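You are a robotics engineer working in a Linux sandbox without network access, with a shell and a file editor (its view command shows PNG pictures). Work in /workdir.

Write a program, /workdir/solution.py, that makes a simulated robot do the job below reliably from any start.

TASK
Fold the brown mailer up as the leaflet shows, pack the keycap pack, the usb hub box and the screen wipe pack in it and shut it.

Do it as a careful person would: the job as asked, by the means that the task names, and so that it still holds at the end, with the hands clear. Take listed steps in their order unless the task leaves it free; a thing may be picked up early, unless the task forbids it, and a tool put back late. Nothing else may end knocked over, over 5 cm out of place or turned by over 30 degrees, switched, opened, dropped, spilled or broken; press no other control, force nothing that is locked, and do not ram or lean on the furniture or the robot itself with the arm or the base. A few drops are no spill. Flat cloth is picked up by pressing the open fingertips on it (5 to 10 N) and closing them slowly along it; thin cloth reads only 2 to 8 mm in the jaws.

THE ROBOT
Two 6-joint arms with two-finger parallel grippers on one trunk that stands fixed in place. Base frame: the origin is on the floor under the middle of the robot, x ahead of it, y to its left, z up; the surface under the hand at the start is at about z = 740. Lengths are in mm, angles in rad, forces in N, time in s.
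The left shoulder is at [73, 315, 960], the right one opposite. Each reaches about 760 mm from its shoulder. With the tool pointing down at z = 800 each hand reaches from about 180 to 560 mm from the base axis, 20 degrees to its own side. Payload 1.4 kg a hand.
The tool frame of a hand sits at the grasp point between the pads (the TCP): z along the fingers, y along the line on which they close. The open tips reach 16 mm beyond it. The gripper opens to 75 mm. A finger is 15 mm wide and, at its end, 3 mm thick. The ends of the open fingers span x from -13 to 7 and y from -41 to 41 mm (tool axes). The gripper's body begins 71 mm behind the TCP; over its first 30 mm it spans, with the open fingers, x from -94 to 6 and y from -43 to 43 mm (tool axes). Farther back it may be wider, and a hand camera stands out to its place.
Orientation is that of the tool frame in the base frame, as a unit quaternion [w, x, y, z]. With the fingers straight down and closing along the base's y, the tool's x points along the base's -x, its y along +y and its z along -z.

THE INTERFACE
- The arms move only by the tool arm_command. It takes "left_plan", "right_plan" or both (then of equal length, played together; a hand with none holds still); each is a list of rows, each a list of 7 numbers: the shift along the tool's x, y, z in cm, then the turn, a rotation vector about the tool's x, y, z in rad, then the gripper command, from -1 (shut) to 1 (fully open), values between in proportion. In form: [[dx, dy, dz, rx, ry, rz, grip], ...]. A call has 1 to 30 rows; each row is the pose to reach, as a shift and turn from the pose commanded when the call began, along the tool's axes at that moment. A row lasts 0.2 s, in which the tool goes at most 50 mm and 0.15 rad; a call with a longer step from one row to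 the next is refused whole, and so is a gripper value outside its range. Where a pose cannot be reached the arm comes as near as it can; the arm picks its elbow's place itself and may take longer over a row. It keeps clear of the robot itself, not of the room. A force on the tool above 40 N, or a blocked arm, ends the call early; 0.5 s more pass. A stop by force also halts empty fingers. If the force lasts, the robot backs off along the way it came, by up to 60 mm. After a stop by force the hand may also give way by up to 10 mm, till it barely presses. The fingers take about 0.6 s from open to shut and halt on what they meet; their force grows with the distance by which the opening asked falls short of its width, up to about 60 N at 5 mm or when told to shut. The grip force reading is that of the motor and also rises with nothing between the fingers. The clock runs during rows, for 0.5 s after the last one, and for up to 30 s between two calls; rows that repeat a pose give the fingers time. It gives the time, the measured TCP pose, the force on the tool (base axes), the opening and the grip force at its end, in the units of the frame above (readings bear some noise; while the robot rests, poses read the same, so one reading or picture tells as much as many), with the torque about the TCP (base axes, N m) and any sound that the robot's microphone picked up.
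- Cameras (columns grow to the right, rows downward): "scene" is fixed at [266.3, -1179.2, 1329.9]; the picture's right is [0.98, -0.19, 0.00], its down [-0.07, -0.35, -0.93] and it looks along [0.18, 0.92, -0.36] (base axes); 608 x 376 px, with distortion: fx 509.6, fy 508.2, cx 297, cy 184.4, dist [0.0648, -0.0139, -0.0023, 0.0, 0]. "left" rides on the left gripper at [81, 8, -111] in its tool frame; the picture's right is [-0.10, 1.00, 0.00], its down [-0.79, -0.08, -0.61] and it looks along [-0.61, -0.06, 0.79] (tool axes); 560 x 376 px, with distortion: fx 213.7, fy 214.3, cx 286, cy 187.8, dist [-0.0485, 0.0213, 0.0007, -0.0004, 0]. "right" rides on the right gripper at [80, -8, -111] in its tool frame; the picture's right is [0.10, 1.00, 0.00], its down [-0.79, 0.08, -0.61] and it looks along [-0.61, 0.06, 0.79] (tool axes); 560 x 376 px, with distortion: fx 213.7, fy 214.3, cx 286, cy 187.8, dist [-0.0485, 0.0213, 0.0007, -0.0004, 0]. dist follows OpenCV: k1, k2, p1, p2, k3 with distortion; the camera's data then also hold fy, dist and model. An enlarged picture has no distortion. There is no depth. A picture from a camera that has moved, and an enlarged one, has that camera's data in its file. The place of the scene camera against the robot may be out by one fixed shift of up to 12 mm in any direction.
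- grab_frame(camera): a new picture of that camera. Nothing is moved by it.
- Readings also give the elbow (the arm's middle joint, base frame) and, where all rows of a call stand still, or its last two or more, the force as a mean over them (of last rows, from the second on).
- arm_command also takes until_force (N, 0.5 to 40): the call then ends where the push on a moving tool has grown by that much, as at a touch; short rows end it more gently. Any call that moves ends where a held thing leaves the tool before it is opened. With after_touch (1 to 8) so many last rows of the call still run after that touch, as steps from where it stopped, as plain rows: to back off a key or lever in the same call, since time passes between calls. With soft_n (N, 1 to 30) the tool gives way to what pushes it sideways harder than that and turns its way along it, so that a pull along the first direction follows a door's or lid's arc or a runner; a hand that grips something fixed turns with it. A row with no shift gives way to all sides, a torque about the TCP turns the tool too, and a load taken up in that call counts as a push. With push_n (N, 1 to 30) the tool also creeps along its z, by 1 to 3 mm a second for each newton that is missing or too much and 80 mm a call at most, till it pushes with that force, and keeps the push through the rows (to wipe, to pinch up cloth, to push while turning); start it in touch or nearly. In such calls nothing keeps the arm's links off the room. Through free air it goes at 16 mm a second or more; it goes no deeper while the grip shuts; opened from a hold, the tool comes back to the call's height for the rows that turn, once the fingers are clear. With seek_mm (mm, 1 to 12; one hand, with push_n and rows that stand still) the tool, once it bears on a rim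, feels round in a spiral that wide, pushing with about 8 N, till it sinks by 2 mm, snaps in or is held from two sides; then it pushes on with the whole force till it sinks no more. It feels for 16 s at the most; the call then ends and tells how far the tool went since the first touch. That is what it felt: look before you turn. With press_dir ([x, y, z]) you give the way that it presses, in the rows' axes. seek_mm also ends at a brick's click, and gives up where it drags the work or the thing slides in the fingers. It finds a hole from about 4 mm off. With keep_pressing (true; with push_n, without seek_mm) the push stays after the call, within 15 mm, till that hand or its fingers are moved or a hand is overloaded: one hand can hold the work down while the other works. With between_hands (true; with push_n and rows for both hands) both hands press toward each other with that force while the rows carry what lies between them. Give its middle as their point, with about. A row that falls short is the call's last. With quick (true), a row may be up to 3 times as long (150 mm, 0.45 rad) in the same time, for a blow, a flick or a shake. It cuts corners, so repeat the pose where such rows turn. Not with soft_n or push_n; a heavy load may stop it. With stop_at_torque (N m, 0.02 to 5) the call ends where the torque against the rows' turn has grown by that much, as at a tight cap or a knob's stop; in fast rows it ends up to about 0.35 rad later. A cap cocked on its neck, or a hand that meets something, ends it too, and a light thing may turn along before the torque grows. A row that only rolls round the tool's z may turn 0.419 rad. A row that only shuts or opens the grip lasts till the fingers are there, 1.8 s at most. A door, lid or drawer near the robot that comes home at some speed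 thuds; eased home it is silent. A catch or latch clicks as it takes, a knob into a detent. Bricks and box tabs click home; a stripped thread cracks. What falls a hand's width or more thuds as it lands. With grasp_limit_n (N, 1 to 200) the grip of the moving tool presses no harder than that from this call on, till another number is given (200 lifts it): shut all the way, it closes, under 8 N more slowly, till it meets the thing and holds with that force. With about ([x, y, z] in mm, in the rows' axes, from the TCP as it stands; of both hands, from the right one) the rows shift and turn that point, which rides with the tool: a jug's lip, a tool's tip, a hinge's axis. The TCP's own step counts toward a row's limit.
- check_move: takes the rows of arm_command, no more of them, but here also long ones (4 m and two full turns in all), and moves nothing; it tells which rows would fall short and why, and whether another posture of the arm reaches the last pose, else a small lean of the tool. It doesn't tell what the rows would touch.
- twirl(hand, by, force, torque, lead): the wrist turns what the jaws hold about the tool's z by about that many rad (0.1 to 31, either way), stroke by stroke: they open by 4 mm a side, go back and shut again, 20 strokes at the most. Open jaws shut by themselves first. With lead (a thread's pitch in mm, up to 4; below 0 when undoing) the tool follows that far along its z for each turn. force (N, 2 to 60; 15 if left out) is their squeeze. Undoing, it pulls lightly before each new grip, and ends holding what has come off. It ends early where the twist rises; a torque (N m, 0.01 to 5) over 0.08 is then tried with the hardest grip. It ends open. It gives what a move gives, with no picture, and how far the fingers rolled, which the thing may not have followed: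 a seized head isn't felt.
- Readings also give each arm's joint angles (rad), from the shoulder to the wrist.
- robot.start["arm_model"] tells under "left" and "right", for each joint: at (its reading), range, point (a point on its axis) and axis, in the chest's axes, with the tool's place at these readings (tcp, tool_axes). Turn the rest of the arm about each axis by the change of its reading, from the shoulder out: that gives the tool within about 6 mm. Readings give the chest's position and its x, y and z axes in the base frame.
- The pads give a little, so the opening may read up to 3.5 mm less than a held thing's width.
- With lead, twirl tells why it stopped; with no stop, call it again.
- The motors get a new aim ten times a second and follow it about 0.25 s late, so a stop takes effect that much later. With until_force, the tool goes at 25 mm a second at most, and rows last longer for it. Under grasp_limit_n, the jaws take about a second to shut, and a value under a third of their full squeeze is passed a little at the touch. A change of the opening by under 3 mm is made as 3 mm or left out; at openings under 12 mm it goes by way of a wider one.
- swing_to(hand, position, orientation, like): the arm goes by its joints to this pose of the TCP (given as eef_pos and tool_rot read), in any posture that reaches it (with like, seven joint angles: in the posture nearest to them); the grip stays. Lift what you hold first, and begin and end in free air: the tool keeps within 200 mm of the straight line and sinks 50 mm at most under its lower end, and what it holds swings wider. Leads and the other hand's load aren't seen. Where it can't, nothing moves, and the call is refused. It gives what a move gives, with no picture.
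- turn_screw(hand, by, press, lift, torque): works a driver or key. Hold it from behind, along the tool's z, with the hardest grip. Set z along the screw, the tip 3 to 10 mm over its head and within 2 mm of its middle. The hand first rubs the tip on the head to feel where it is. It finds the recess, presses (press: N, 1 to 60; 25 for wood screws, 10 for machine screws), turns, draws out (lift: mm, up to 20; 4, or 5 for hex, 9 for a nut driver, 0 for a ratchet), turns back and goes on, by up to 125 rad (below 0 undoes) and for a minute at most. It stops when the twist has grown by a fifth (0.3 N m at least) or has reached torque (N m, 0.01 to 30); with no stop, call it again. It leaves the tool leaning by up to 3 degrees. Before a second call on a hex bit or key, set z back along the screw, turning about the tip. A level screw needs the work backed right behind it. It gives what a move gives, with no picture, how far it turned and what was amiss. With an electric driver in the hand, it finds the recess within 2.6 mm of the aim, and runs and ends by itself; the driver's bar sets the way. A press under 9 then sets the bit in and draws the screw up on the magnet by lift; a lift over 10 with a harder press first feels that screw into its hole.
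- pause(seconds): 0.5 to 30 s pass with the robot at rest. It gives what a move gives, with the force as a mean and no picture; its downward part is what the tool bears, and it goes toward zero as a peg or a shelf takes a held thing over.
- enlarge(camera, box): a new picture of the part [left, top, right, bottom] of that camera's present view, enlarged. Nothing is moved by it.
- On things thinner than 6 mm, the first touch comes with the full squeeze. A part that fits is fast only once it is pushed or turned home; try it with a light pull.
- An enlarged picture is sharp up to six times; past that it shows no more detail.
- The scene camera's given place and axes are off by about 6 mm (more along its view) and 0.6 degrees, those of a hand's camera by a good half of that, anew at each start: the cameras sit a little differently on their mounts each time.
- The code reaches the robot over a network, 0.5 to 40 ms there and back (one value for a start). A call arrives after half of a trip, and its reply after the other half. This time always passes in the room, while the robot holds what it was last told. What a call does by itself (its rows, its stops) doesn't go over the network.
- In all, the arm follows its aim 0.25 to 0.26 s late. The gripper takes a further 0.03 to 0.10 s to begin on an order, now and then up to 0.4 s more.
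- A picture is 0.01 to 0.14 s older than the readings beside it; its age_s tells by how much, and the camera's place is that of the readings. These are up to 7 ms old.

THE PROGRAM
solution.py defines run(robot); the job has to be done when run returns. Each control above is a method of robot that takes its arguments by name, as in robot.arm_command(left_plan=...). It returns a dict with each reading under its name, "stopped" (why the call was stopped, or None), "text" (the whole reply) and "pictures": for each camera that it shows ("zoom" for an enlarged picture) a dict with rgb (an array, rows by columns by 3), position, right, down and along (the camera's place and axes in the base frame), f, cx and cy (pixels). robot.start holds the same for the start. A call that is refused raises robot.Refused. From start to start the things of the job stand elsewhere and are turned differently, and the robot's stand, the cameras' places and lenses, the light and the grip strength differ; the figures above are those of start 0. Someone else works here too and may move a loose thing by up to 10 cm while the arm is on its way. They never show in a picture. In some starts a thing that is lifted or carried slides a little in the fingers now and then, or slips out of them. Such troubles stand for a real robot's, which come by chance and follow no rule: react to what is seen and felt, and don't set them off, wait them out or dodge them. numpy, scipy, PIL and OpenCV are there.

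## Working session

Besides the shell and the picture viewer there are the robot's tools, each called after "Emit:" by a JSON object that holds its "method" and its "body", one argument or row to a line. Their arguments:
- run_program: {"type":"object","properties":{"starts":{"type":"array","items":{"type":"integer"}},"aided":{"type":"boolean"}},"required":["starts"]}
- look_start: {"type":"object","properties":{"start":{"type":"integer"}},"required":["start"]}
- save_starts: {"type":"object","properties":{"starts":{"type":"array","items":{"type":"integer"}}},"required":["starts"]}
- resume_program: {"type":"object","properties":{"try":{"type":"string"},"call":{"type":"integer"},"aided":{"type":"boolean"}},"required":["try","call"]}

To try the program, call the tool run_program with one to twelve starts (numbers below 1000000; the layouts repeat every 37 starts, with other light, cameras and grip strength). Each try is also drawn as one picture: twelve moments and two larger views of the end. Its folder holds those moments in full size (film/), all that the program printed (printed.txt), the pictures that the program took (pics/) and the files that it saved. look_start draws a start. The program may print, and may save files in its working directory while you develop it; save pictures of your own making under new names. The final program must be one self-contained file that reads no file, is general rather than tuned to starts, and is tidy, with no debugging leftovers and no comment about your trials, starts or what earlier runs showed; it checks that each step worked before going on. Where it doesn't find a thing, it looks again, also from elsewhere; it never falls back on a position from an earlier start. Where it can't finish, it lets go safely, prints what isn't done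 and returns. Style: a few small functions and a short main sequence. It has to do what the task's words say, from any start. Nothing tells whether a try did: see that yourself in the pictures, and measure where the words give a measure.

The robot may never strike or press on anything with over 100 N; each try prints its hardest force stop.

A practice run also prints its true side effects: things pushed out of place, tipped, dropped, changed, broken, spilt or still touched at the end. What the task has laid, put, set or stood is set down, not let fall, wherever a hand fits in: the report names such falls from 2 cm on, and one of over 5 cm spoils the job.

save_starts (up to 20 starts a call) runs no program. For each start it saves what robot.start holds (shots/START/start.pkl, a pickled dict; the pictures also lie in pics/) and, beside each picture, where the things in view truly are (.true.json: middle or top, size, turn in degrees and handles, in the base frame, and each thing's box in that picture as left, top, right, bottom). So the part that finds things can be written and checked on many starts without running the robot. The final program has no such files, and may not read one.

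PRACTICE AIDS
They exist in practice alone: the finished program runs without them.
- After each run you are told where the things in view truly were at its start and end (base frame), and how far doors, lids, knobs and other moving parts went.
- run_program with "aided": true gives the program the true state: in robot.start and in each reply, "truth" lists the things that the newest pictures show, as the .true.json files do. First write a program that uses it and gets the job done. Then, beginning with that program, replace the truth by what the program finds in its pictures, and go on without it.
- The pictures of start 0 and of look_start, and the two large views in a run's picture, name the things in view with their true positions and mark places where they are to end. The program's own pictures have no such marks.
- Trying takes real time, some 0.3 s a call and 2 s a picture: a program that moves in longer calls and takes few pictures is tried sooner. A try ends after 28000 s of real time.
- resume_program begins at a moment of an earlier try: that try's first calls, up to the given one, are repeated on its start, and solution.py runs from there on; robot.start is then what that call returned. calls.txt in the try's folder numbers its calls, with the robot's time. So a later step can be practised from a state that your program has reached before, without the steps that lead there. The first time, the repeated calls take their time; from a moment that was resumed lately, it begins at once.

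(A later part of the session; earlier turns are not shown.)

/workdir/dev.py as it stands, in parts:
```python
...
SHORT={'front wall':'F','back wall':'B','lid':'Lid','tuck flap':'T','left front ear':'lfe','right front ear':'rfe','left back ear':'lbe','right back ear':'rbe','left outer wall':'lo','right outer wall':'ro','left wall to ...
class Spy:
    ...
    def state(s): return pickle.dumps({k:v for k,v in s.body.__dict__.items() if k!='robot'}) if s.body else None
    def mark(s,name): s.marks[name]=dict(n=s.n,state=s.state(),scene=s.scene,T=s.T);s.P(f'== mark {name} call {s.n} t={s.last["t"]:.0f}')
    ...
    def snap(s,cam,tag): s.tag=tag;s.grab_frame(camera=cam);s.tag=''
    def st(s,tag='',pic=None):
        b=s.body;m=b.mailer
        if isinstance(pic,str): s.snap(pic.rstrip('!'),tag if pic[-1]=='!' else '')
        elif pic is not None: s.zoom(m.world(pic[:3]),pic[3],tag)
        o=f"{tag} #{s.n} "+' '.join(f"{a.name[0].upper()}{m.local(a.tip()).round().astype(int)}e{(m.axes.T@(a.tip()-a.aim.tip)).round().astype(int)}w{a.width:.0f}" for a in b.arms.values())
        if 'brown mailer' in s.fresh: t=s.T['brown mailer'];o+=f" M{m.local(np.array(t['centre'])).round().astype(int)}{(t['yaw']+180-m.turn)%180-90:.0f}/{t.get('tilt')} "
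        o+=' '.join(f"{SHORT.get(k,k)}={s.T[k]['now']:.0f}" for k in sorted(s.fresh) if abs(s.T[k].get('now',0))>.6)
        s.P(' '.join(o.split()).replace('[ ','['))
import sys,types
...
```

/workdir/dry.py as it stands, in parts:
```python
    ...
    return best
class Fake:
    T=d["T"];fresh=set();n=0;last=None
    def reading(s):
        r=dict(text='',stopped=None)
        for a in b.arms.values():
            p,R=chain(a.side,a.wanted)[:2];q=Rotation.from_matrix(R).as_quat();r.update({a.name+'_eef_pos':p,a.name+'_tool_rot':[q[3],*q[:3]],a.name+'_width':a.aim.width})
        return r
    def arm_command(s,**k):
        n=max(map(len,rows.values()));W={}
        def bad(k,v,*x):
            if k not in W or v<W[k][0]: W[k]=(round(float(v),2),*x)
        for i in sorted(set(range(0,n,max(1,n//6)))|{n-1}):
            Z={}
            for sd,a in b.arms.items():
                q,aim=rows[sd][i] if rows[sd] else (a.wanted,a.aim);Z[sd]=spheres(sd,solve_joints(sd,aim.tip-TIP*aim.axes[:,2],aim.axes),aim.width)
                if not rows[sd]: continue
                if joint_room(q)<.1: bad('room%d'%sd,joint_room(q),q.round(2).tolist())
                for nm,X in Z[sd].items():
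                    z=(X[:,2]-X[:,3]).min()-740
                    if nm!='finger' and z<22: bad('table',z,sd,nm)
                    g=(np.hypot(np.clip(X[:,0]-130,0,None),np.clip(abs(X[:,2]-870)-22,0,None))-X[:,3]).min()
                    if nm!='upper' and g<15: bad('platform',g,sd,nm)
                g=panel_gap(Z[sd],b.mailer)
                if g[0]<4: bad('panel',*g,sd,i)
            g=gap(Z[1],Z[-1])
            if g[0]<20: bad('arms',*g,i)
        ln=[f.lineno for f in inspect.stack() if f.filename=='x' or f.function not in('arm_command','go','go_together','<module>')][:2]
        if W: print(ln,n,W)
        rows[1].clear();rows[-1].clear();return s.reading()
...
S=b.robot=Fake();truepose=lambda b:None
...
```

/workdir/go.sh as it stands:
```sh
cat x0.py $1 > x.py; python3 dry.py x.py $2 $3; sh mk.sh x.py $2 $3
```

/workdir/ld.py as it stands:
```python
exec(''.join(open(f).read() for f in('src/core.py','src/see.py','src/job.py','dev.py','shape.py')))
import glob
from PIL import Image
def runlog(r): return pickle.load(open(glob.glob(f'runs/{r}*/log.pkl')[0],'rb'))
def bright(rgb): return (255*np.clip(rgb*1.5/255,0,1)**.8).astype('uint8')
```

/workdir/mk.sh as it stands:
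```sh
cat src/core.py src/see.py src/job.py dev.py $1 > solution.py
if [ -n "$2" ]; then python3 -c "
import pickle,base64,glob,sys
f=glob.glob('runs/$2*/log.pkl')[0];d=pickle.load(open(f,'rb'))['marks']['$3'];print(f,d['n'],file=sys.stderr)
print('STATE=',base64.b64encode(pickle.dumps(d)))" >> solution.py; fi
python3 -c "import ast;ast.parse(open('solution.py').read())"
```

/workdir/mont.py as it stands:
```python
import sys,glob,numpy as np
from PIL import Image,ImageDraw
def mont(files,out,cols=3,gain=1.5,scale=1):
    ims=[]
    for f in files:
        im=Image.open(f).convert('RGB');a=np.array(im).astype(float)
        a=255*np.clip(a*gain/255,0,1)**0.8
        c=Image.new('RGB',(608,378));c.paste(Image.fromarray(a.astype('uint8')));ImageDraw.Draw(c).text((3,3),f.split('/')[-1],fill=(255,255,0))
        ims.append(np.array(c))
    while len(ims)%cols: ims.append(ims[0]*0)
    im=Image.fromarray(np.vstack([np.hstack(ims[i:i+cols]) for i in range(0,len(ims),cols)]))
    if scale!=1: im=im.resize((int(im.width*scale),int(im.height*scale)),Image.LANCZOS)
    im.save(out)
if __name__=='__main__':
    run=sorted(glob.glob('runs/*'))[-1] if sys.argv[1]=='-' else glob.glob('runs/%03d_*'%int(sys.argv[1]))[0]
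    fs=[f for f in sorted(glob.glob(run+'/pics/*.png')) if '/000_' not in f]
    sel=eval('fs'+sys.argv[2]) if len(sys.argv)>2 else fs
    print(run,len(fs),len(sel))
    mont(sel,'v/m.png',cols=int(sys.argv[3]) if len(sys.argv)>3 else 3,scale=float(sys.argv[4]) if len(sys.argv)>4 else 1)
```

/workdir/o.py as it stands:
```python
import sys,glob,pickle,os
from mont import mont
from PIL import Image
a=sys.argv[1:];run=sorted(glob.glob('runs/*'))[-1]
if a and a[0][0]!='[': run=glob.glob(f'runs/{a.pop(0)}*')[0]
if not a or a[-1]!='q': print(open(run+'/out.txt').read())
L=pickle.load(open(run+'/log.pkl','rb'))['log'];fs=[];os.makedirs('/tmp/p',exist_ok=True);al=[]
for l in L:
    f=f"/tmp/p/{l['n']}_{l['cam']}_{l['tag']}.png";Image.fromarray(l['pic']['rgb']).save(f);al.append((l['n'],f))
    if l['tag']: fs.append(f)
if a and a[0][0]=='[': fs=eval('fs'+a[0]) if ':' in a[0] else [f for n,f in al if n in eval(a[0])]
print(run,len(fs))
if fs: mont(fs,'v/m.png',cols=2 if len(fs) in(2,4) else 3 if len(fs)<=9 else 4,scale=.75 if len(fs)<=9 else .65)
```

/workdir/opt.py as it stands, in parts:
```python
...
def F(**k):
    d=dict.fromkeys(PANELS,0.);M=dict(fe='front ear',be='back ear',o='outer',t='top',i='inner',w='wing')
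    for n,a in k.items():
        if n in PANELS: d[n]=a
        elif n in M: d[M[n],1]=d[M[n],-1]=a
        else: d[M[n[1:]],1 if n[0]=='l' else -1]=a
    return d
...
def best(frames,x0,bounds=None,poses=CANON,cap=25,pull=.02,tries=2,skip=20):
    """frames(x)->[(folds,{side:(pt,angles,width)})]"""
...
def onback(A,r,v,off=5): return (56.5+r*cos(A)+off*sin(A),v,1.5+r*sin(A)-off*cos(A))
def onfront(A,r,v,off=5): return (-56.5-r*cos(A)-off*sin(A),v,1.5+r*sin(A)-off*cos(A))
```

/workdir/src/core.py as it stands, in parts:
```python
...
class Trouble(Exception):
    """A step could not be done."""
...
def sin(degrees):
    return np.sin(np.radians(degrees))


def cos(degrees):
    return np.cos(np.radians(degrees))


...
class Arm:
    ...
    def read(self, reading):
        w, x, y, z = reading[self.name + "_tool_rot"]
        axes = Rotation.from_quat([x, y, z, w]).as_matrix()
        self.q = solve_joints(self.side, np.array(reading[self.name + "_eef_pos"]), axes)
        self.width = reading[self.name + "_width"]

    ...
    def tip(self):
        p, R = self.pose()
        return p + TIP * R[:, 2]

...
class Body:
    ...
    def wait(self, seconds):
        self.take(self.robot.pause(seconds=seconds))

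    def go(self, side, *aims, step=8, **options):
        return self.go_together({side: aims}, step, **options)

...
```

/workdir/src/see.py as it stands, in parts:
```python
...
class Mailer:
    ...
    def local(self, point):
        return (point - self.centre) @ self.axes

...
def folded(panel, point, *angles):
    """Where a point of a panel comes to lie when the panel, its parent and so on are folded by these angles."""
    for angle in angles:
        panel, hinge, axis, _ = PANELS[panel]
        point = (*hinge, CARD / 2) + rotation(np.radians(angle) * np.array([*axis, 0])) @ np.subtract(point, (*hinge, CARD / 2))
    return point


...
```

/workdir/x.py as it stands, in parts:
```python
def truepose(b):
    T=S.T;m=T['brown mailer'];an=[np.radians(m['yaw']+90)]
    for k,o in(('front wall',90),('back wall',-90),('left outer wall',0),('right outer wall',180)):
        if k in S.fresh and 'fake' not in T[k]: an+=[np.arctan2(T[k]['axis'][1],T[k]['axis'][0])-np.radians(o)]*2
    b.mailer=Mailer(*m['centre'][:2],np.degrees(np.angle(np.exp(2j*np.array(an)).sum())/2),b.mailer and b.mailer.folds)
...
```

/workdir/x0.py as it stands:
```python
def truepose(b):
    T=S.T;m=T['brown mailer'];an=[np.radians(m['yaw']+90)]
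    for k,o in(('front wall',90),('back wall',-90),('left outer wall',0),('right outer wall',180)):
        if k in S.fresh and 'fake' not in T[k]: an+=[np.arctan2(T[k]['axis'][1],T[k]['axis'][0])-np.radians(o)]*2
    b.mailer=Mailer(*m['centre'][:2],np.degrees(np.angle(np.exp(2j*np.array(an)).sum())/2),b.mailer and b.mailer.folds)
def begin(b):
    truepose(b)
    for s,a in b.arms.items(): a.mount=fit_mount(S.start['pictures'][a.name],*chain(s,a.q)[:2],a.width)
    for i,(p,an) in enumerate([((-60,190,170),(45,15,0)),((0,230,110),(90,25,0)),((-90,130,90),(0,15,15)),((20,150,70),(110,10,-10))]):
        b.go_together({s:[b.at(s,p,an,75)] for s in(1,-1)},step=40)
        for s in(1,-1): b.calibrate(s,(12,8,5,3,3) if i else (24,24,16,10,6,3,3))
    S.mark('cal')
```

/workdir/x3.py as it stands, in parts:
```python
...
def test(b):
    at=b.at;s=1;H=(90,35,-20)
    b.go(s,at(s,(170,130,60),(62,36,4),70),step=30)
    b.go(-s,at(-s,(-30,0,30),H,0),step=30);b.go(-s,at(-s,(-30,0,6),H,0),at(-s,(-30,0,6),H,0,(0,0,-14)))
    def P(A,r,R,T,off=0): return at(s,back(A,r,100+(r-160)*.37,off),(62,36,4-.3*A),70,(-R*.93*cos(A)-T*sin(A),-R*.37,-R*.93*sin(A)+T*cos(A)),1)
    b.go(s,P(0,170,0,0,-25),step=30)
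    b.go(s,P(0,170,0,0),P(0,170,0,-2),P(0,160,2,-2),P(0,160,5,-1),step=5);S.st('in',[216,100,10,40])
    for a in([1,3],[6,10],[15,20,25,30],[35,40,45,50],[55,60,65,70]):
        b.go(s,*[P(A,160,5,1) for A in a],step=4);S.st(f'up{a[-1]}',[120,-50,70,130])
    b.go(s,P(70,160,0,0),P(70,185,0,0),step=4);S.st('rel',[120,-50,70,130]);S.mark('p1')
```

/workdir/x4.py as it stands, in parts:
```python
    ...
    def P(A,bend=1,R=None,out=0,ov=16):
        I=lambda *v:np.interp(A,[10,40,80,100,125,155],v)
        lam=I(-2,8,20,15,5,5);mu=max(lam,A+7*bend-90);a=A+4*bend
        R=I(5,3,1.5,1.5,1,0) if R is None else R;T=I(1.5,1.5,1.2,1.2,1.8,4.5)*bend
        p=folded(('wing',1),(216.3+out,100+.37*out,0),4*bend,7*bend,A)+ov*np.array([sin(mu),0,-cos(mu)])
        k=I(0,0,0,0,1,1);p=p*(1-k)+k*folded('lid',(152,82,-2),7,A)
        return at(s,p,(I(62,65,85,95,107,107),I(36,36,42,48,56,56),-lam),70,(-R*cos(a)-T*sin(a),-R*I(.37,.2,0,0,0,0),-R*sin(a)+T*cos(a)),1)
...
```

Emit:
{"method": "resume_program", "body": {
  "try": "023_start14",
  "call": 30,
  "aided": true
}}

```text
start 14: the program ran to its end; ended at 180 s after 49 calls; force stops 0; side effects: parcel left dust is still touched; parcel right inner is still touched; picture: runs/026_start14/film.png
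truly, at the start (base frame, mm): brown mailer middle [391.0, -1.0, 741.0], turned -85.0 degrees; keycap pack middle [450.0, 319.0, 749.0], turned -15.0 degrees; brown mailer inside top [395.0, -1.0, 743.0], turned -85.0 degrees; usb hub box middle [552.0, 203.0, 749.0], turned -135.0 degrees; screen wipe pack middle [459.0, -332.0, 748.0], turned -82.0 degrees; brown mailer right front ear middle [314.0, -123.0, 741.0], turned to -0.0 degrees (shut 90.0, open 0.0); brown mailer right outer wall middle [402.0, -126.0, 741.0], turned to -0.0 degrees (shut 90.0, open 0.0); brown mailer front wall middle [304.0, -9.0, 741.0], turned to -0.0 degrees (shut 90.0, open 0.0); brown mailer right wall top middle [404.0, -161.0, 741.0], turned to 0.0 degrees (shut 90.0, open 0.0); brown mailer right inner wall middle [407.0, -195.0, 741.0], turned to 0.0 degrees (shut 90.0, open 0.0); brown mailer right back ear middle [487.0, -109.0, 741.0], turned to 0.0 degrees (shut 90.0, open 0.0); brown mailer back wall middle [479.0, 6.0, 741.0], turned to -0.0 degrees (shut 90.0, open 0.0); brown mailer left front ear middle [295.0, 106.0, 741.0], turned to -0.0 degrees (shut 90.0, open 0.0); brown mailer left outer wall middle [381.0, 123.0, 741.0], turned to -0.0 degrees (shut 90.0, open 0.0); brown mailer right lid wing middle [574.0, -92.0, 741.0], turned to 0.0 degrees (shut 90.0, open 0.0); brown mailer left wall top middle [378.0, 158.0, 741.0], turned to 0.0 degrees (shut 90.0, open 0.0)
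truly, at the end (base frame, mm): brown mailer middle [388.0, -5.0, 747.0], turned -85.0 degrees; keycap pack middle [450.0, 319.0, 749.0], turned -15.0 degrees; brown mailer inside top [392.0, -4.0, 749.0], turned -85.0 degrees; usb hub box middle [552.0, 203.0, 749.0], turned -135.0 degrees; screen wipe pack middle [459.0, -332.0, 748.0], turned -82.0 degrees; brown mailer right inner wall middle [405.0, -198.0, 741.0], turned to 2.4 degrees (shut 90.0, open 0.0); brown mailer right wall top middle [402.0, -164.0, 742.0], turned to 1.7 degrees (shut 90.0, open 0.0); brown mailer left lid wing middle [517.0, 112.0, 833.0], turned to 4.1 degrees (shut 90.0, open 0.0); brown mailer right outer wall middle [399.0, -129.0, 744.0], turned to -3.6 degrees (shut 90.0, open 0.0); brown mailer right back ear middle [479.0, -111.0, 764.0], turned to -12.5 degrees (shut 90.0, open 0.0); brown mailer right front ear middle [312.0, -127.0, 746.0], turned to 0.7 degrees (shut 90.0, open 0.0); brown mailer lid middle [527.0, 7.0, 830.0], turned to -1.4 degrees (shut 90.0, open 0.0); brown mailer tuck flap middle [586.0, 12.0, 888.0], turned to 1.0 degrees (shut 90.0, open 0.0); brown mailer left back ear middle [460.0, 116.0, 765.0], turned to -17.1 degrees (shut 90.0, open 0.0); brown mailer back wall middle [466.0, 2.0, 770.0], turned to 45.5 degrees (shut 90.0, open 0.0); brown mailer right lid wing middle [537.0, -97.0, 830.0], turned to 0.0 degrees (shut 90.0, open 0.0)
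truly, parts that move: brown mailer right front ear turns from 90 (shut) to 0 (open) degrees: -0 at the start, -0 to 0.7 on the way, 0.7 at the end; brown mailer right outer wall turns from 90 (shut) to 0 (open) degrees: -0 at the start, -3.6 to 0.7 on the way, -3.6 at the end; brown mailer front wall turns from 90 (shut) to 0 (open) degrees: -0 at the start, -0 to -0 on the way, 0 at the end; brown mailer right wall top turns from 90 (shut) to 0 (open) degrees: 0 at the start, -0.4 to 1.9 on the way, 1.7 at the end; brown mailer right inner wall turns from 90 (shut) to 0 (open) degrees: 0 at the start, 0 to 2.4 on the way, 2.4 at the end; brown mailer right back ear turns from 90 (shut) to 0 (open) degrees: 0 at the start, -52.8 to 0 on the way, -12.5 at the end; brown mailer back wall turns from 90 (shut) to 0 (open) degrees: -0 at the start, -0 to 94.5 on the way, 45.5 at the end; brown mailer left front ear turns from 90 (shut) to 0 (open) degrees: -0 at the start, -0 to 0.1 on the way, 0.1 at the end
```

```bash
cd /workdir && python3 o.py '[-4:]'
```

```text
up95 #35 L[1 105 130]e[-1 3 -4]w70 R[-33 -6 5]e[-3 -6 -1]w0 M[0 0 1]0/0 B=94 lw=4 Lid=9
rest #37 L[151 88 89]e[0 0 -1]w70 R[-33 -6 5]e[-3 -6 -1]w0 M[0 0 1]0/0 B=40 lw=1 Lid=1
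hold #41 L[149 89 88]e[-1 1 -2]w70 R[-3 -181 7]e[-3 -3 2]w74 M[-3 -4 2]0/0 B=40 lw=1 Lid=1
top125 #43 L[-26 95 75]e[6 3 -2]w70 R[-3 -181 7]e[-3 -3 2]w74 M[-4 -4 2]0/0 B=120 lw=4 Lid=5
rel #46 L[159 88 74]e[-3 1 -2]w70 R[-3 -181 7]e[-3 -3 2]w74 M[-4 -4 2]0/0 B=40 lw=1
top125 #48 L[-29 95 73]e[3 3 -3]w70 R[-3 -181 7]e[-3 -3 2]w74 M[-4 -4 2]0/0 B=122 lw=3 Lid=4
dwelt #50 L[-29 96 73]e[3 3 -3]w70 R[-3 -181 7]e[-3 -3 2]w74 M[-4 -4 2]0/0 B=123 lw=3 Lid=4
rel #53 L[158 88 73]e[-5 1 -3]w70 R[-3 -181 7]e[-3 -3 2]w74 M[-4 -4 2]0/0 B=40 lw=1
top140 #56 L[-46 93 59]e[5 1 -1]w70 R[-3 -181 7]e[-3 -3 2]w74 M[-4 -4 1]0/0 B=138 lbe=-2 lw=7 Lid=7 rbe=-2
dwelt #58 L[-46 93 59]e[4 1 -1]w71 R[-3 -181 7]e[-3 -3 2]w74 M[-4 -4 2]0/0 B=139 lbe=-6 lw=6 Lid=6 rbe=-6
rel #61 L[145 89 68]e[-17 2 -8]w70 R[-3 -181 7]e[-3 -3 2]w74 M[-4 -4 2]0/0 B=44 lbe=-1 lw=1 Lid=-2 rbe=-1 T=1
top150 #64 L[-50 94 52]e[10 1 6]w70 R[-2 -181 7]e[-2 -3 2]w74 M[-4 -3 1]0/0 B=140 lbe=-6 lw=15 rbe=-6
dwelt #66 L[-54 94 47]e[6 2 1]w70 R[-3 -181 7]e[-3 -3 2]w74 M[-4 -3 1]0/0 B=146 lbe=-23 lw=11 rbe=-23
rel #69 L[150 89 80]e[-7 1 -3]w70 R[-3 -181 7]e[-3 -3 2]w74 M[-4 -3 2]0/0 B=46 lbe=-7 lw=1 rbe=-6 T=1
top157 #72 L[-57 95 45]e[8 2 9]w70 R[-2 -181 7]e[-2 -3 2]w74 M[-4 -3 1]0/0 B=145 lbe=-17 lw=19 rbe=-17
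dwelt #74 L[-61 95 36]e[4 2 1]w70 R[-2 -181 7]e[-2 -3 2]w74 M[-4 -3 1]0/0 B=155 lbe=-53 lw=14 rbe=-53
rel #77 L[145 88 82]e[-8 1 -5]w70 R[-2 -181 7]e[-2 -3 2]w74 M[-3 -4 8]0/1 B=47 lbe=-19 lw=4 Lid=-1 rbe=-13 rfe=1 ri=2 ro=-4 rt=2 T=1
later #79 L[170 98 107]e[-4 -1 -2]w70 R[-2 -181 7]e[-2 -3 2]w74 M[-3 -4 7]0/1 B=46 lbe=-17 lw=4 Lid=-1 rbe=-12 rfe=1 ri=2 ro=-4 rt=2 T=1
== mark p3 call 79 t=180

runs/026_start14 4
```

View /workdir/v/m.png

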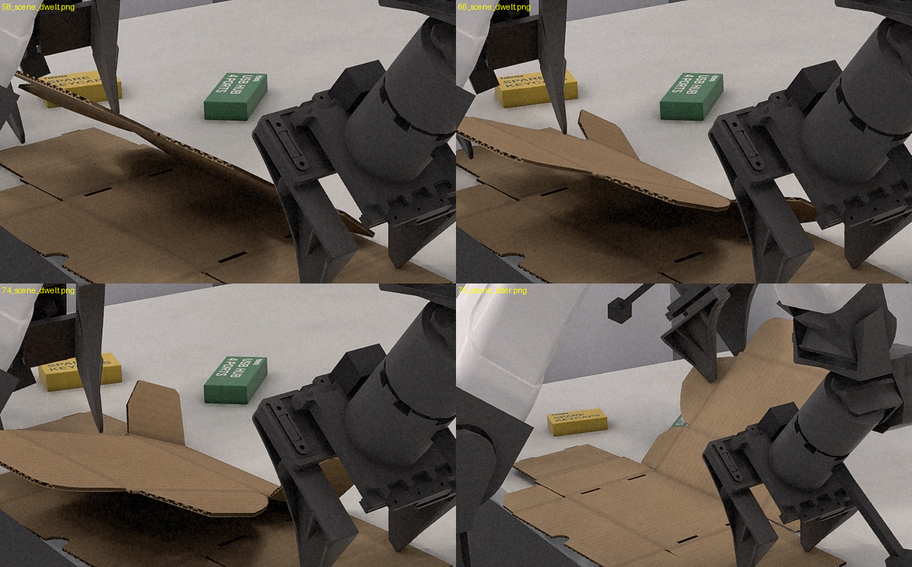

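```bash
cd /workdir
cat > p1.py <<'E'
from opt import *
best(lambda x:[(F(back=88,front=A),{-1:(onfront(A,62.5,28,0),(x[0],x[1],-7+.3*A),40,-1),1:((20,-8,5),x[2:5],0)}) for A in(0,45)],[90,22,90,30,-15],skip=30,tries=1)
best(lambda x:[(F(back=88,front=A),{-1:(onfront(A,50,28,5),(x[0],x[1],x[5] if A<50 else x[6]),0),1:((20,-8,5),x[2:5],0)}) for A in(30,100,150)],[90,22,90,30,-15,-25,-15],skip=30,tries=1)
E
python3 p1.py
```

```text
[61, 25, 93, 34, -21] [('1:arms', -8), ('0:arms', -6), ('0:rail1-lid', 14), ('1:rail1-lid', 14), ('0:knob1-tuck', 19), ('1:knob1-tuck', 19)]
[93, 46, 78, 31, -15, -20, -45] [('1:rail1-front', 1), ('2:finger1-front', 2), ('2:arms', 7), ('1:wrist-1-platform', 13), ("1:cam1-('front ear', 1)", 13), ('0:finger-1-front', 15)]
```

```bash
cd /workdir && cat > p1.py <<'E'
from opt import *
P=[(345,10,3),(345,-10,-3),(395,10,3)]
best(lambda x:[(F(front=A),{-1:(onfront(A,62.5,28,0),(x[0],x[1],-7+.3*A),40,-1),1:((20,-8,5),x[2:5],0)}) for A in(0,45)],[90,25,90,32,12],skip=30,tries=1,poses=P)
best(lambda x:[(F(front=A),{-1:(onfront(A,50,28,5),(x[0],x[1],x[5] if A<50 else x[6]),0),1:((20,-8,5),x[2:5],0)}) for A in(100,150)],[90,30,90,32,12,-25,-15],skip=30,tries=1,poses=P)
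best(lambda x:[(F(front=88,back=A,lid=9),{-1:(onback(A+5,150,100,3),an,70,1),1:((x[3],0,5),x[0:3],0)}) for A,an in((40,(65,36,-8)),(85,(85,42,-20)))],[90,35,-15,0],skip=30,tries=1,poses=P)
E
python3 p1.py
```

```text
[89, 29, 89, 35, 18] [('1:arms', 25), ('0:cam1-table', 37), ('1:cam1-table', 37), ("0:cam1-('outer', 1)", 39), ("1:cam1-('outer', 1)", 39), ('0:finger1-table', 43)]
[88, 35, 89, 37, 17, -25, -21] [('1:arms', 23), ('1:finger1-front', 25), ('0:cam1-table', 32), ('1:cam1-table', 32), ('0:finger-1-front', 33), ("0:cam1-('outer', 1)", 34)]
[89, 35, -16, -1] [('0:rail1-front', 0), ('1:rail1-front', 0), ('0:finger1-front', 12), ('1:finger1-front', 12), ('1:knob1-tuck', 19), ('1:finger-1-tuck', 24)]
```

```bash
cd /workdir && cat > x5.py <<'E'
def front(b):
    at=b.at;s=-1;H=(90,35,16)
    def P(A,R,T,out=0,up=0): return at(s,folded('front',(-119-out,28,up),A),(90,28,-7+.3*A),40,(R*cos(A)+T*sin(A),-.1*R,-R*sin(A)+T*cos(A)),-1)
    b.go(s,at(s,(-110,120,70),(90,28,0),40),step=30)
    b.go(-s,at(-s,(20,-5,30),H,0),step=30);b.go(-s,at(-s,(20,-5,6),H,0),at(-s,(20,-5,6),H,0,(0,0,-22)))
    b.go(s,P(0,0,0,9,25),step=30)
    b.go(s,P(0,0,0,9),P(0,0,-2,9),P(0,2,-2),P(0,8,-2),step=5);S.st('in','right')
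    b.go(s,P(2,9,1),P(8,9,2),*[P(A,9,3) for A in(15,25,35,45)],P(45,0,3),P(45,0,0,10),step=4);S.st('up',[-80,0,30,80])
    r=S.T['front wall']['now']
    if r<10: return
    def Q(A,T,out=0):
        lam=np.interp(A,[20,90],[25,20]);mu=max(11-lam,A-90)
        p=folded('front',(-119-out,28,0),A)+12*np.array([-sin(mu),0,-cos(mu)])+3*np.array([-cos(mu),0,sin(mu)])
        R=T*np.interp(A,[15,60,100],[2,.5,0])
        return at(s,np.maximum(p,[-999,0,3]),(90,np.interp(A,[20,90],[25,35]),-lam),0,(R*cos(A)+T*sin(A),0,-R*sin(A)+T*cos(A)))
    b.go(s,Q(r+15,0,18),Q(r,0,15),step=10)
    for top,dwell in((125,0),(125,15),(138,15),(146,15),(152,15)):
        way=[Q(r,0),*[Q(A,np.interp(A,[20,125,150],[3,2.5,6])) for A in np.linspace(r+10,top,12)]]
        b.go(s,*way,step=5)
        S.st(f'top{top}','right')
        if dwell: b.wait(dwell);S.st('dwelt',[-20,0,30,90])
        b.go(s,*[Q(A,1) for A in np.linspace(top,.5*top,6)],Q(.4*top,0,5),step=6)
        S.st(f'rel','right');r=S.T['front wall']['now']
        if r>85: break
    b.mailer.folds['front']=r
    b.go(s,at(s,(-90,60,85),(90,35,-10)),at(s,(-20,200,100),(90,35,-10)),step=25);S.mark('front')
def back(b):
    at=b.at;s=1;H=(90,30,-8)
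    b.go(s,at(s,(20,-5,30),(90,35,16)));b.go(s,at(s,(120,130,80),(62,36,4),70),step=30);S.st('look','scene');truepose(b)
    b.go(-s,at(-s,(0,0,40),H,0),step=30);b.go(-s,at(-s,(0,0,6),H,0),at(-s,(0,0,6),H,0,(0,0,-14)))
    def L(A,R,T,out=0,up=0): return at(s,folded(('wing',1),(216.3+out,100+.37*out,up),min(A/3,6),min(A*.65,12),A),(62,36,4-.35*A),70,(-R*.93*cos(A*1.3)-T*sin(A),-R*.37,-R*.93*sin(A*1.3)+T*cos(A)),1)
    b.go(s,L(0,0,0,10,25),step=30)
    b.go(s,L(0,0,0,10),L(0,0,-2,10),L(0,2,-2),L(0,5,-1),*[L(A,5,1) for A in(1,3,10,20,30,40)],L(40,0,1),L(40,0,0,14),step=6);S.st('lift','right');r=S.T['back wall']['now']
    def P(A,bend=1,R=None,out=0,ov=16):
        I=lambda *v:np.interp(A,[10,40,80,100,125,155],v)
        lam=I(-2,8,20,15,5,5);mu=max(lam,A+7*bend-90);a=A+4*bend
        R=I(5,3,1.5,1.5,1,0) if R is None else R;T=I(1.5,1.5,1.2,1.2,1.8,4.5)*bend
        p=folded(('wing',1),(216.3+out,100+.37*out,0),4*bend,7*bend,A)+ov*np.array([sin(mu),0,-cos(mu)])
        k=I(0,0,0,0,1,1);p=p*(1-k)+k*folded('lid',(152,79,-2),7,A)
        return at(s,p,(I(62,65,85,95,107,107),I(36,36,42,48,56,56),-lam),70,(-R*cos(a)-T*sin(a),-R*I(.37,.2,0,0,0,0),-R*sin(a)+T*cos(a)),1)
    b.go(s,P(25,0,0,14),P(r,0,0,14),step=20)
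    b.go(s,P(r,0,2),P(r,0),*[P(A) for A in range(22,83,10)],step=8);S.st('up82','right')
    b.go(s,P(70,.6),P(55,.2,0),P(40,0,0),P(36,0,0,5));S.st('rest','right');r=S.T['back wall']['now']
    b.go(-s,at(-s,(0,0,20),H),step=6);H=(90,35,0)
    b.go(-s,at(-s,(0,178,30),H,70),step=25);b.go(-s,at(-s,(0,178,6),H,70),at(-s,(0,178,6),H,70,(0,0,-20)));S.st('hold','right')
    for top,dwell in((125,0),(125,15),(138,15),(146,15),(152,15)):
        b.go(s,P(r,0,0),*[P(A) for A in np.linspace(r+15,top,12)],step=10)
        S.st(f'top{top}','right')
        if dwell: b.wait(dwell);S.st('dwelt',[20,0,50,110])
        b.go(s,*[P(A) for A in np.linspace(top,95,6)],P(.5*top,0,0,5),step=10)
        S.st(f'rel','right');r=S.T['back wall']['now']
        if r>85: break
    b.mailer.folds['back']=r
    b.go(s,P(r-8,0,0,35));S.st('later',[20,0,90,150]);S.mark('back')
def test(b):
    if 'DRY' in globals(): S.T['front wall']['now']=S.T['back wall']['now']=14
    front(b);back(b)
E
sh go.sh x5.py 017_start14 cal; python3 dry.py x.py 017_start14 cal 340 0 0
```

```text
[31, 69] 10 {'arms': (19.2, 'rail', 'rail', 9)}
[34, 69] 19 {'arms': (19.2, 'rail', 'rail', 0)}
[31, 69] 10 {'arms': (13.52, 'rail', 'rail', 9)}
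[34, 69] 19 {'arms': (13.52, 'rail', 'rail', 0)}
[31, 69] 16 {'arms': (9.79, 'rail', 'rail', 15)}
[34, 69] 19 {'arms': (9.79, 'rail', 'rail', 0)}
[66, 69] 25 {'panel': (-1.0, 'finger', ('wing', 1), 1, 24)}
[28, 69] 9 {'platform': (-23.12, -1, 'motor')}
[31, 69] 28 {'platform': (-19.96, -1, 'motor')}
[34, 69] 16 {'platform': (11.39, -1, 'rail')}
[31, 69] 30 {'platform': (-6.76, -1, 'motor')}
[34, 69] 16 {'platform': (11.39, -1, 'rail')}
[31, 69] 30 {'platform': (-6.76, -1, 'motor')}
[31, 69] 10 {'arms': (19.2, 'rail', 'rail', 9)}
[34, 69] 19 {'arms': (19.2, 'rail', 'rail', 0)}
[31, 69] 30 {'platform': (-9.28, -1, 'motor')}
[31, 69] 10 {'arms': (13.52, 'rail', 'rail', 9)}
[34, 69] 19 {'arms': (13.52, 'rail', 'rail', 0)}
[31, 69] 30 {'platform': (-9.28, -1, 'motor')}
[31, 69] 16 {'arms': (9.79, 'rail', 'rail', 15)}
[34, 69] 19 {'arms': (9.79, 'rail', 'rail', 0)}
[66, 69] 25 {'panel': (-1.0, 'finger', ('wing', 1), 1, 24)}runs/017_start14/log.pkl 12
```

Emit:
{"method": "resume_program", "body": {
  "try": "017_start14",
  "call": 12,
  "aided": true
}}

```text
start 14: the program ran to its end; ended at 338 s after 97 calls; force stops 0; side effects: parcel lid is still touched; parcel right inner is still touched; picture: runs/027_start14/film.png
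truly, at the start (base frame, mm): brown mailer middle [391.0, -1.0, 741.0], turned -85.0 degrees; keycap pack middle [450.0, 319.0, 749.0], turned -15.0 degrees; brown mailer inside top [395.0, -1.0, 743.0], turned -85.0 degrees; usb hub box middle [552.0, 203.0, 749.0], turned -135.0 degrees; screen wipe pack middle [459.0, -332.0, 748.0], turned -82.0 degrees; brown mailer right front ear middle [314.0, -123.0, 741.0], turned to -0.0 degrees (shut 90.0, open 0.0); brown mailer right outer wall middle [402.0, -126.0, 741.0], turned to -0.0 degrees (shut 90.0, open 0.0); brown mailer front wall middle [304.0, -9.0, 741.0], turned to -0.0 degrees (shut 90.0, open 0.0); brown mailer right wall top middle [404.0, -161.0, 741.0], turned to 0.0 degrees (shut 90.0, open 0.0); brown mailer right inner wall middle [407.0, -195.0, 741.0], turned to 0.0 degrees (shut 90.0, open 0.0); brown mailer right back ear middle [487.0, -109.0, 741.0], turned to 0.0 degrees (shut 90.0, open 0.0); brown mailer back wall middle [479.0, 6.0, 741.0], turned to -0.0 degrees (shut 90.0, open 0.0); brown mailer left front ear middle [295.0, 106.0, 741.0], turned to -0.0 degrees (shut 90.0, open 0.0); brown mailer left outer wall middle [381.0, 123.0, 741.0], turned to -0.0 degrees (shut 90.0, open 0.0); brown mailer right lid wing middle [574.0, -92.0, 741.0], turned to 0.0 degrees (shut 90.0, open 0.0); brown mailer left wall top middle [378.0, 158.0, 741.0], turned to 0.0 degrees (shut 90.0, open 0.0)
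truly, at the end (base frame, mm): brown mailer middle [407.0, 1.0, 742.0], turned -78.0 degrees; keycap pack middle [450.0, 319.0, 749.0], turned -15.0 degrees; brown mailer inside top [411.0, 2.0, 743.0], turned -78.0 degrees; usb hub box middle [552.0, 204.0, 749.0], turned -136.0 degrees; screen wipe pack middle [459.0, -332.0, 748.0], turned -82.0 degrees; brown mailer right inner wall middle [446.0, -189.0, 741.0], turned to 0.3 degrees (shut 90.0, open 0.0); brown mailer left lid wing middle [557.0, 139.0, 745.0], turned to -0.2 degrees (shut 90.0, open 0.0); brown mailer right wall top middle [439.0, -156.0, 741.0], turned to -0.2 degrees (shut 90.0, open 0.0); brown mailer right outer wall middle [432.0, -122.0, 742.0], turned to -0.0 degrees (shut 90.0, open 0.0); brown mailer lid middle [578.0, 36.0, 745.0], turned to -1.3 degrees (shut 90.0, open 0.0); brown mailer right front ear middle [346.0, -129.0, 751.0], turned to -0.0 degrees (shut 90.0, open 0.0); brown mailer tuck flap middle [659.0, 52.0, 747.0], turned to 0.8 degrees (shut 90.0, open 0.0); brown mailer right back ear middle [515.0, -94.0, 743.0], turned to 0.2 degrees (shut 90.0, open 0.0); brown mailer left back ear middle [469.0, 131.0, 743.0], turned to 0.1 degrees (shut 90.0, open 0.0); brown mailer back wall middle [493.0, 19.0, 743.0], turned to 2.3 degrees (shut 90.0, open 0.0); brown mailer right lid wing middle [599.0, -67.0, 745.0], turned to 0.0 degrees (shut 90.0, open 0.0)
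truly, parts that move: brown mailer right front ear turns from 90 (shut) to 0 (open) degrees: -0 at the start, -0 to -0 on the way, -0 at the end; brown mailer right outer wall turns from 90 (shut) to 0 (open) degrees: -0 at the start, -0 to 0.1 on the way, -0 at the end; brown mailer front wall turns from 90 (shut) to 0 (open) degrees: -0 at the start, -0 to 34.3 on the way, 18.4 at the end; brown mailer right wall top turns from 90 (shut) to 0 (open) degrees: 0 at the start, -0.2 to 0 on the way, -0.2 at the end; brown mailer right inner wall turns from 90 (shut) to 0 (open) degrees: 0 at the start, 0 to 0.3 on the way, 0.3 at the end; brown mailer right back ear turns from 90 (shut) to 0 (open) degrees: 0 at the start, 0 to 0.2 on the way, 0.2 at the end; brown mailer back wall turns from 90 (shut) to 0 (open) degrees: -0 at the start, -0 to 30.6 on the way, 2.3 at the end; brown mailer left front ear turns from 90 (shut) to 0 (open) degrees: -0 at the start, -0 to -0 on the way, -0 at the end
```

```bash
cd /workdir && python3 o.py
```

```text
in #18 L[14 -4 3]e[-6 1 -3]w0 R[-97 -27 5]e[3 1 3]w41 M[0 0 1]0/0
up #20 L[13 -4 3]e[-7 1 -3]w0 R[-90 -27 51]e[-1 1 1]w40 M[0 0 1]0/0 F=12
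top125 #24 L[22 -2 3]e[2 3 -3]w0 R[-102 -33 20]e[-71 -5 -25]w0 M[10 0 1]4/0 F=24
rel #26 L[22 -2 3]e[2 3 -3]w0 R[-102 -26 41]e[0 2 1]w0 M[10 0 1]4/0 F=21
top125 #29 L[22 -2 3]e[2 3 -3]w0 R[-103 -34 17]e[-72 -6 -28]w0 M[10 0 1]4/0 F=17
dwelt #31 L[22 -2 3]e[2 3 -3]w0 R[-103 -34 17]e[-72 -6 -29]w0 M[10 0 1]4/0 F=17
rel #33 L[22 -2 3]e[2 3 -3]w0 R[-100 -27 40]e[1 1 0]w0 M[10 0 1]4/0 F=20
top138 #36 L[28 0 3]e[8 5 -3]w0 R[-95 -38 5]e[-73 -10 -33]w0 M[18 1 1]7/0 F=6
dwelt #38 L[29 0 3]e[9 5 -3]w0 R[-95 -38 5]e[-73 -10 -33]w0 M[18 1 1]7/0 F=6
rel #40 L[29 0 3]e[9 5 -3]w0 R[-95 -27 45]e[2 1 2]w0 M[18 1 1]7/0 F=18
top146 #43 L[29 -1 3]e[9 4 -3]w0 R[-11 -35 27]e[6 -7 -6]w0 M[18 1 1]7/0 F=18
dwelt #45 L[29 -1 3]e[9 4 -3]w0 R[-11 -35 27]e[6 -7 -6]w0 M[18 1 1]7/0 F=18
rel #47 L[29 -1 3]e[9 4 -3]w0 R[-94 -26 47]e[0 2 1]w0 M[18 1 1]7/0 F=18
top152 #50 L[29 -1 3]e[9 4 -3]w0 R[-14 -39 19]e[0 -11 -11]w0 M[18 1 1]7/0 F=18
dwelt #52 L[28 -1 3]e[8 4 -3]w0 R[-14 -39 19]e[0 -11 -11]w0 M[18 1 1]7/0 F=18
rel #54 L[28 -1 3]e[8 4 -3]w0 R[-91 -27 48]e[0 1 0]w0 M[18 1 1]7/0 F=18
== mark front call 55 t=152
look #58 L[120 133 81]e[0 3 1]w70 R[-23 -199 98]e[-3 1 -2]w0 M[16 1 2]7/0 F=19
lift #64 L[142 90 124]e[0 1 0]w70 R[-4 -1 5]e[-4 -1 -1]w0 M[0 0 1]0/0 B=8 F=18 Lid=-2
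up82 #68 L[27 103 122]e[-13 5 -12]w70 R[-4 -1 5]e[-4 -1 -1]w0 M[0 0 1]0/0 B=12 F=18
rest #70 L[161 90 75]e[0 3 -2]w70 R[-4 -1 5]e[-4 -1 -1]w0 M[0 0 1]0/0 B=12 F=18 Lid=-2
hold #74 L[160 89 75]e[-1 2 -2]w70 R[-3 -180 6]e[-3 -2 0]w70 M[-1 0 2]0/0 B=13 F=19 Lid=-2
top125 #77 L[-41 95 68]e[-8 6 -9]w70 R[-4 -180 6]e[-4 -2 0]w70 M[-1 0 2]0/0 B=12 F=18
rel #79 L[104 94 122]e[-1 0 -1]w70 R[-4 -180 6]e[-4 -2 0]w70 M[-1 0 2]0/0 B=11 F=19 lw=-1 Lid=-2
top125 #82 L[-40 96 68]e[-8 7 -8]w70 R[-4 -180 6]e[-4 -2 0]w70 M[0 0 2]0/0 B=11 F=18
dwelt #84 L[-41 96 69]e[-9 6 -8]w70 R[-4 -180 6]e[-4 -2 0]w70 M[0 0 2]0/0 B=11 F=18
rel #86 L[104 94 123]e[-1 1 0]w70 R[-3 -180 6]e[-3 -2 0]w70 M[0 0 2]0/0 B=11 F=19 lw=-1 Lid=-2
top138 #89 L[-65 101 49]e[-17 12 -13]w70 R[-3 -180 6]e[-3 -2 0]w70 M[0 0 2]0/0 B=11 F=18
dwelt #91 L[-64 100 50]e[-15 11 -12]w70 R[-3 -180 6]e[-3 -2 0]w70 M[0 0 2]0/0 B=11 F=18
rel #93 L[89 97 129]e[1 1 0]w70 R[-3 -180 6]e[-3 -2 0]w70 M[0 0 2]0/0 B=11 F=19 lw=-1 Lid=-2
top146 #96 L[-78 101 38]e[-21 12 -14]w70 R[-3 -180 6]e[-3 -2 0]w70 M[0 0 2]0/0 B=11 F=18
dwelt #98 L[-75 100 39]e[-18 11 -13]w70 R[-3 -180 6]e[-3 -2 0]w70 M[0 0 2]0/0 B=11 F=18
rel #100 L[76 98 131]e[-2 2 -1]w70 R[-3 -180 6]e[-3 -2 0]w70 M[0 0 2]0/0 B=11 F=19 lw=-1
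top152 #103 L[-86 103 27]e[-25 14 -16]w70 R[-3 -180 6]e[-3 -2 0]w70 M[0 0 2]0/0 B=11 F=18
dwelt #105 L[-83 102 27]e[-22 12 -16]w70 R[-3 -180 6]e[-3 -2 0]w70 M[0 0 2]0/0 B=11 F=18
rel #107 L[67 99 134]e[-3 1 -1]w70 R[-3 -180 6]e[-3 -2 0]w70 M[0 0 2]0/0 B=11 F=19 lw=-1
later #109 L[208 94 7]e[-12 -3 13]w70 R[-3 -180 6]e[-3 -2 0]w70 M[0 0 2]0/0 B=2 F=19 Lid=-1 T=1
== mark back call 109 t=338

runs/027_start14 10
```

```bash
cd /workdir && python3 - <<'E'
s=open('dev.py').read()
s=s.replace("        s.P(' '.join(o.split()).replace('[ ','['))","        s.P(' '.join(o.split()).replace('[ ','['));s.marks[str(s.n)]=dict(n=s.n,state=s.state(),scene=s.scene,T=dict(s.T))")
s=s.replace("""' '.join(f"{a.name[0].upper()}{m.local(a.tip()).round().astype(int)}e{(m.axes.T@(a.tip()-a.aim.tip)).round().astype(int)}w{a.width:.0f}" for a in b.arms.values())""","""' '.join(s.new(a.name,f"{a.name[0].upper()}{m.local(a.tip()).round().astype(int)}e{(m.axes.T@(a.tip()-a.aim.tip)).round().astype(int)}w{a.width:.0f}") for a in b.arms.values())""")
s=s.replace("""o+=f" M{m.local(np.array(t['centre'])).round().astype(int)}{(t['yaw']+180-m.turn)%180-90:.0f}/{t.get('tilt')} \"""","""o+=s.new('M',f" M{m.local(np.array(t['centre'])).round().astype(int)}{(t['yaw']+180-m.turn)%180-90:.0f}/{t.get('tilt')}")""").replace("o+=' '.join(f\"{SHORT","o+=' '+' '.join(f\"{SHORT").replace("'now',0))>.6","'now',0))>1.6")
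s=s.replace("    def snap(","    def new(s,k,v):\n        old=s.__dict__.setdefault('old',{});r='' if old.get(k)==v else v;old[k]=v;return r\n    def snap(")
open('dev.py','w').write(s)
s=open('x5.py').read()
i=s.index('def back')
s='''def front(b):
    at=b.at;s=-1;H=(90,35,14)
    def P(A,R,T,out=0,ov=0,first=False):
        lam=-7+.3*A if first else np.interp(A,[10,100,140],[-10,-10,-18]);mu=max(lam,A-90)
        p=folded('front',(-119-out,42,0),A)-ov*np.array([sin(mu),0,cos(mu)])
        return at(s,p,(90,np.interp(A,[20,90],[25,38]),lam),36,(R*cos(A)+T*sin(A),0,-R*sin(A)+T*cos(A)),-1)
    b.go(s,at(s,(-110,120,70),(90,28,0),40),step=30);S.st('','right')
    b.go(-s,at(-s,(20,10,30),H,0),step=30);b.go(-s,at(-s,(20,10,6),H,0),at(-s,(20,10,6),H,0,(0,0,-22)),at(-s,(20,10,6),H,0,(-4,0,-22)))
    b.go(s,P(0,0,0,9,-25,1),step=30)
    b.go(s,P(0,0,0,9,0,1),P(0,0,-2,9,0,1),P(0,2,-2,0,0,1),P(0,8,-2,0,0,1),step=5);S.st('in')
    for A,T in((2,1),(8,2),(15,3),(25,3),(35,3),(45,3),(55,3)): b.go(s,P(A,9,T,0,0,1),step=4);S.st(f'up{A}')
    b.go(s,P(55,0,3,0,0,1),P(55,0,0,10,0,1),step=4);S.st('rel');r=S.T['front wall']['now']
    if r<8: raise Trouble('no lift')
    ov=min(12,62*sin(r)-3)
    b.go(s,P(r+15,0,0,12,0),P(r,0,0,10,ov),step=10)
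    for top,dwell in((125,0),(125,15),(138,15),(146,15),(152,15)):
        R=lambda A:np.interp(A,[20,60,100],[7,2,0]);T=lambda A:np.interp(A,[20,125,150],[4,3.5,7])
        b.go(s,P(r,0,0,0,ov),P(r,R(r),0,0,ov),P(r,R(r),1,0,ov),step=5)
        for k,A in enumerate(np.linspace(r+10,top,6)):
            b.go(s,P(A,R(A),T(A),0,ov),step=5)
            if not dwell or k==5: S.st(f'A{A:.0f}')
        if S.T['front wall']['now']<100: raise Trouble('lost')
        if dwell: b.wait(dwell);S.st('dwelt',[-20,0,30,90] if top>140 else None)
        b.go(s,*[P(A,0,1,0,ov) for A in np.linspace(top,.6*top,6)],P(.46*top,0,0,2,ov),step=6)
        S.st(f'rel');r=S.T['front wall']['now']
        if r>85: break
    b.mailer.folds['front']=r
    b.go(s,P(r-10,0,0,30,ov));b.go(s,at(s,(-20,120,100),(90,35,-10)),step=25);S.mark('front')
'''+s[i:]
s=s.replace("at(s,(20,-5,30),(90,35,16))","at(s,(20,10,6),(90,35,14)),at(s,(20,10,30),(90,35,14))")
s=s.replace("""*[L(A,5,1) for A in(1,3,10,20,30,40)],L(40,0,1),L(40,0,0,14),step=6);S.st('lift','right')""","""step=6);S.st('in','right')
    for a in([1,3,10],[20],[30],[40],[45],[50],[55]): b.go(s,*[L(A,5,1) for A in a],step=6);S.st(f'up{a[-1]}')
    b.go(s,L(55,0,1),L(55,0,0,14),step=6);S.st('lift')""").replace("4-.35*A","4-.6*A")
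s=s.replace("""    b.go(s,P(25,0,0,14),P(r,0,0,14),step=20)
    b.go(s,P(r,0,2),P(r,0),*[P(A) for A in range(22,83,10)],step=8);S.st('up82','right')""","""    ov=min(16,70*sin(r)-4)
    b.go(s,P(r+15,0,0,14,ov),P(r,0,0,14,ov),step=20)
    b.go(s,P(r,0,0,0,ov),P(r,0,None,0,ov),P(r,0,None,0,ov),*[P(A,ov=ov) for A in np.linspace(r+10,82,6)],step=8);S.st('up82')
    if S.T['back wall']['now']<70: raise Trouble('lost')""").replace("S.st('rest','right')","S.st('rest')").replace("S.st(f'top{top}','right')","S.st(f'top{top}')").replace("S.st(f'rel','right')","S.st('rel')").replace("S.st('dwelt',[20,0,50,110])","S.st('dwelt')")
s=s.replace("    if 'DRY' in globals(): S.T['front wall']['now']=S.T['back wall']['now']=14\n","    if 'DRY' in globals(): S.T['front wall']['now']=S.T['back wall']['now']=14\n").replace("<100: raise","<100 and 'DRY' not in globals(): raise").replace("<70: raise","<70 and 'DRY' not in globals(): raise")
open('x5.py','w').write(s)
E
sed -i "s/        if W: print(ln,n,W)/        if W and str(ln) not in SEEN: SEEN.add(str(ln));print(ln,n,W)/; s/^class Fake:/SEEN=set()\nclass Fake:/" dry.py
sh go.sh x5.py 017_start14 cal; python3 dry.py x.py 017_start14 cal 340 0 0
```

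```text
[23, 75] 3 {'arms': (17.22, 'rail', 'rail', 2)}
[24, 75] 4 {'arms': (17.22, 'rail', 'rail', 0)}
[32, 75] 4 {'arms': (10.81, 'rail', 'finger', 3)}
[36, 75] 15 {'arms': (10.81, 'rail', 'finger', 0)}
[48, 75] 5 {'arms': (16.99, 'rail', 'knob', 4)}
[49, 75] 4 {'arms': (-4.31, 'rail', 'knob', 0)}
[58, 75] 8 {'arms': (8.79, 'rail', 'knob', 0)}
[72, 75] 25 {'panel': (-1.0, 'finger', ('wing', 1), 1, 24)}
[23, 75] 3 {'arms': (17.22, 'rail', 'rail', 2)}
[24, 75] 4 {'arms': (17.22, 'rail', 'rail', 0)}
[32, 75] 4 {'arms': (10.81, 'rail', 'finger', 3)}
[36, 75] 15 {'arms': (10.81, 'rail', 'finger', 0)}
[40, 75] 12 {'platform': (10.51, -1, 'rail')}
[48, 75] 5 {'arms': (16.29, 'rail', 'knob', 4)}
[49, 75] 4 {'arms': (-11.87, 'rail', 'knob', 0)}
[58, 75] 8 {'arms': (6.7, 'rail', 'knob', 0)}
[59, 75] 29 {'arms': (19.31, 'finger', 'knob', 20)}
[72, 75] 25 {'panel': (-1.0, 'finger', ('wing', 1), 1, 24)}runs/017_start14/log.pkl 12
```

```bash
cd /workdir && sed -i 's/at(-s,(0,0,/at(-s,(0,40,/g; s/H=(90,30,-8)/H=(90,30,-5)/; s/H,0,(0,0,-14)/H,0,(0,0,-18)/; s/4-.6\*A/4-.5*A/' x5.py; sh go.sh x5.py 017_start14 cal
```

```text
[23, 75] 3 {'arms': (17.22, 'rail', 'rail', 2)}
[24, 75] 4 {'arms': (17.22, 'rail', 'rail', 0)}
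[32, 75] 4 {'arms': (10.81, 'rail', 'finger', 3)}
[36, 75] 15 {'arms': (10.81, 'rail', 'finger', 0)}
[72, 75] 25 {'panel': (-1.0, 'finger', ('wing', 1), 1, 24)}runs/017_start14/log.pkl 12
```

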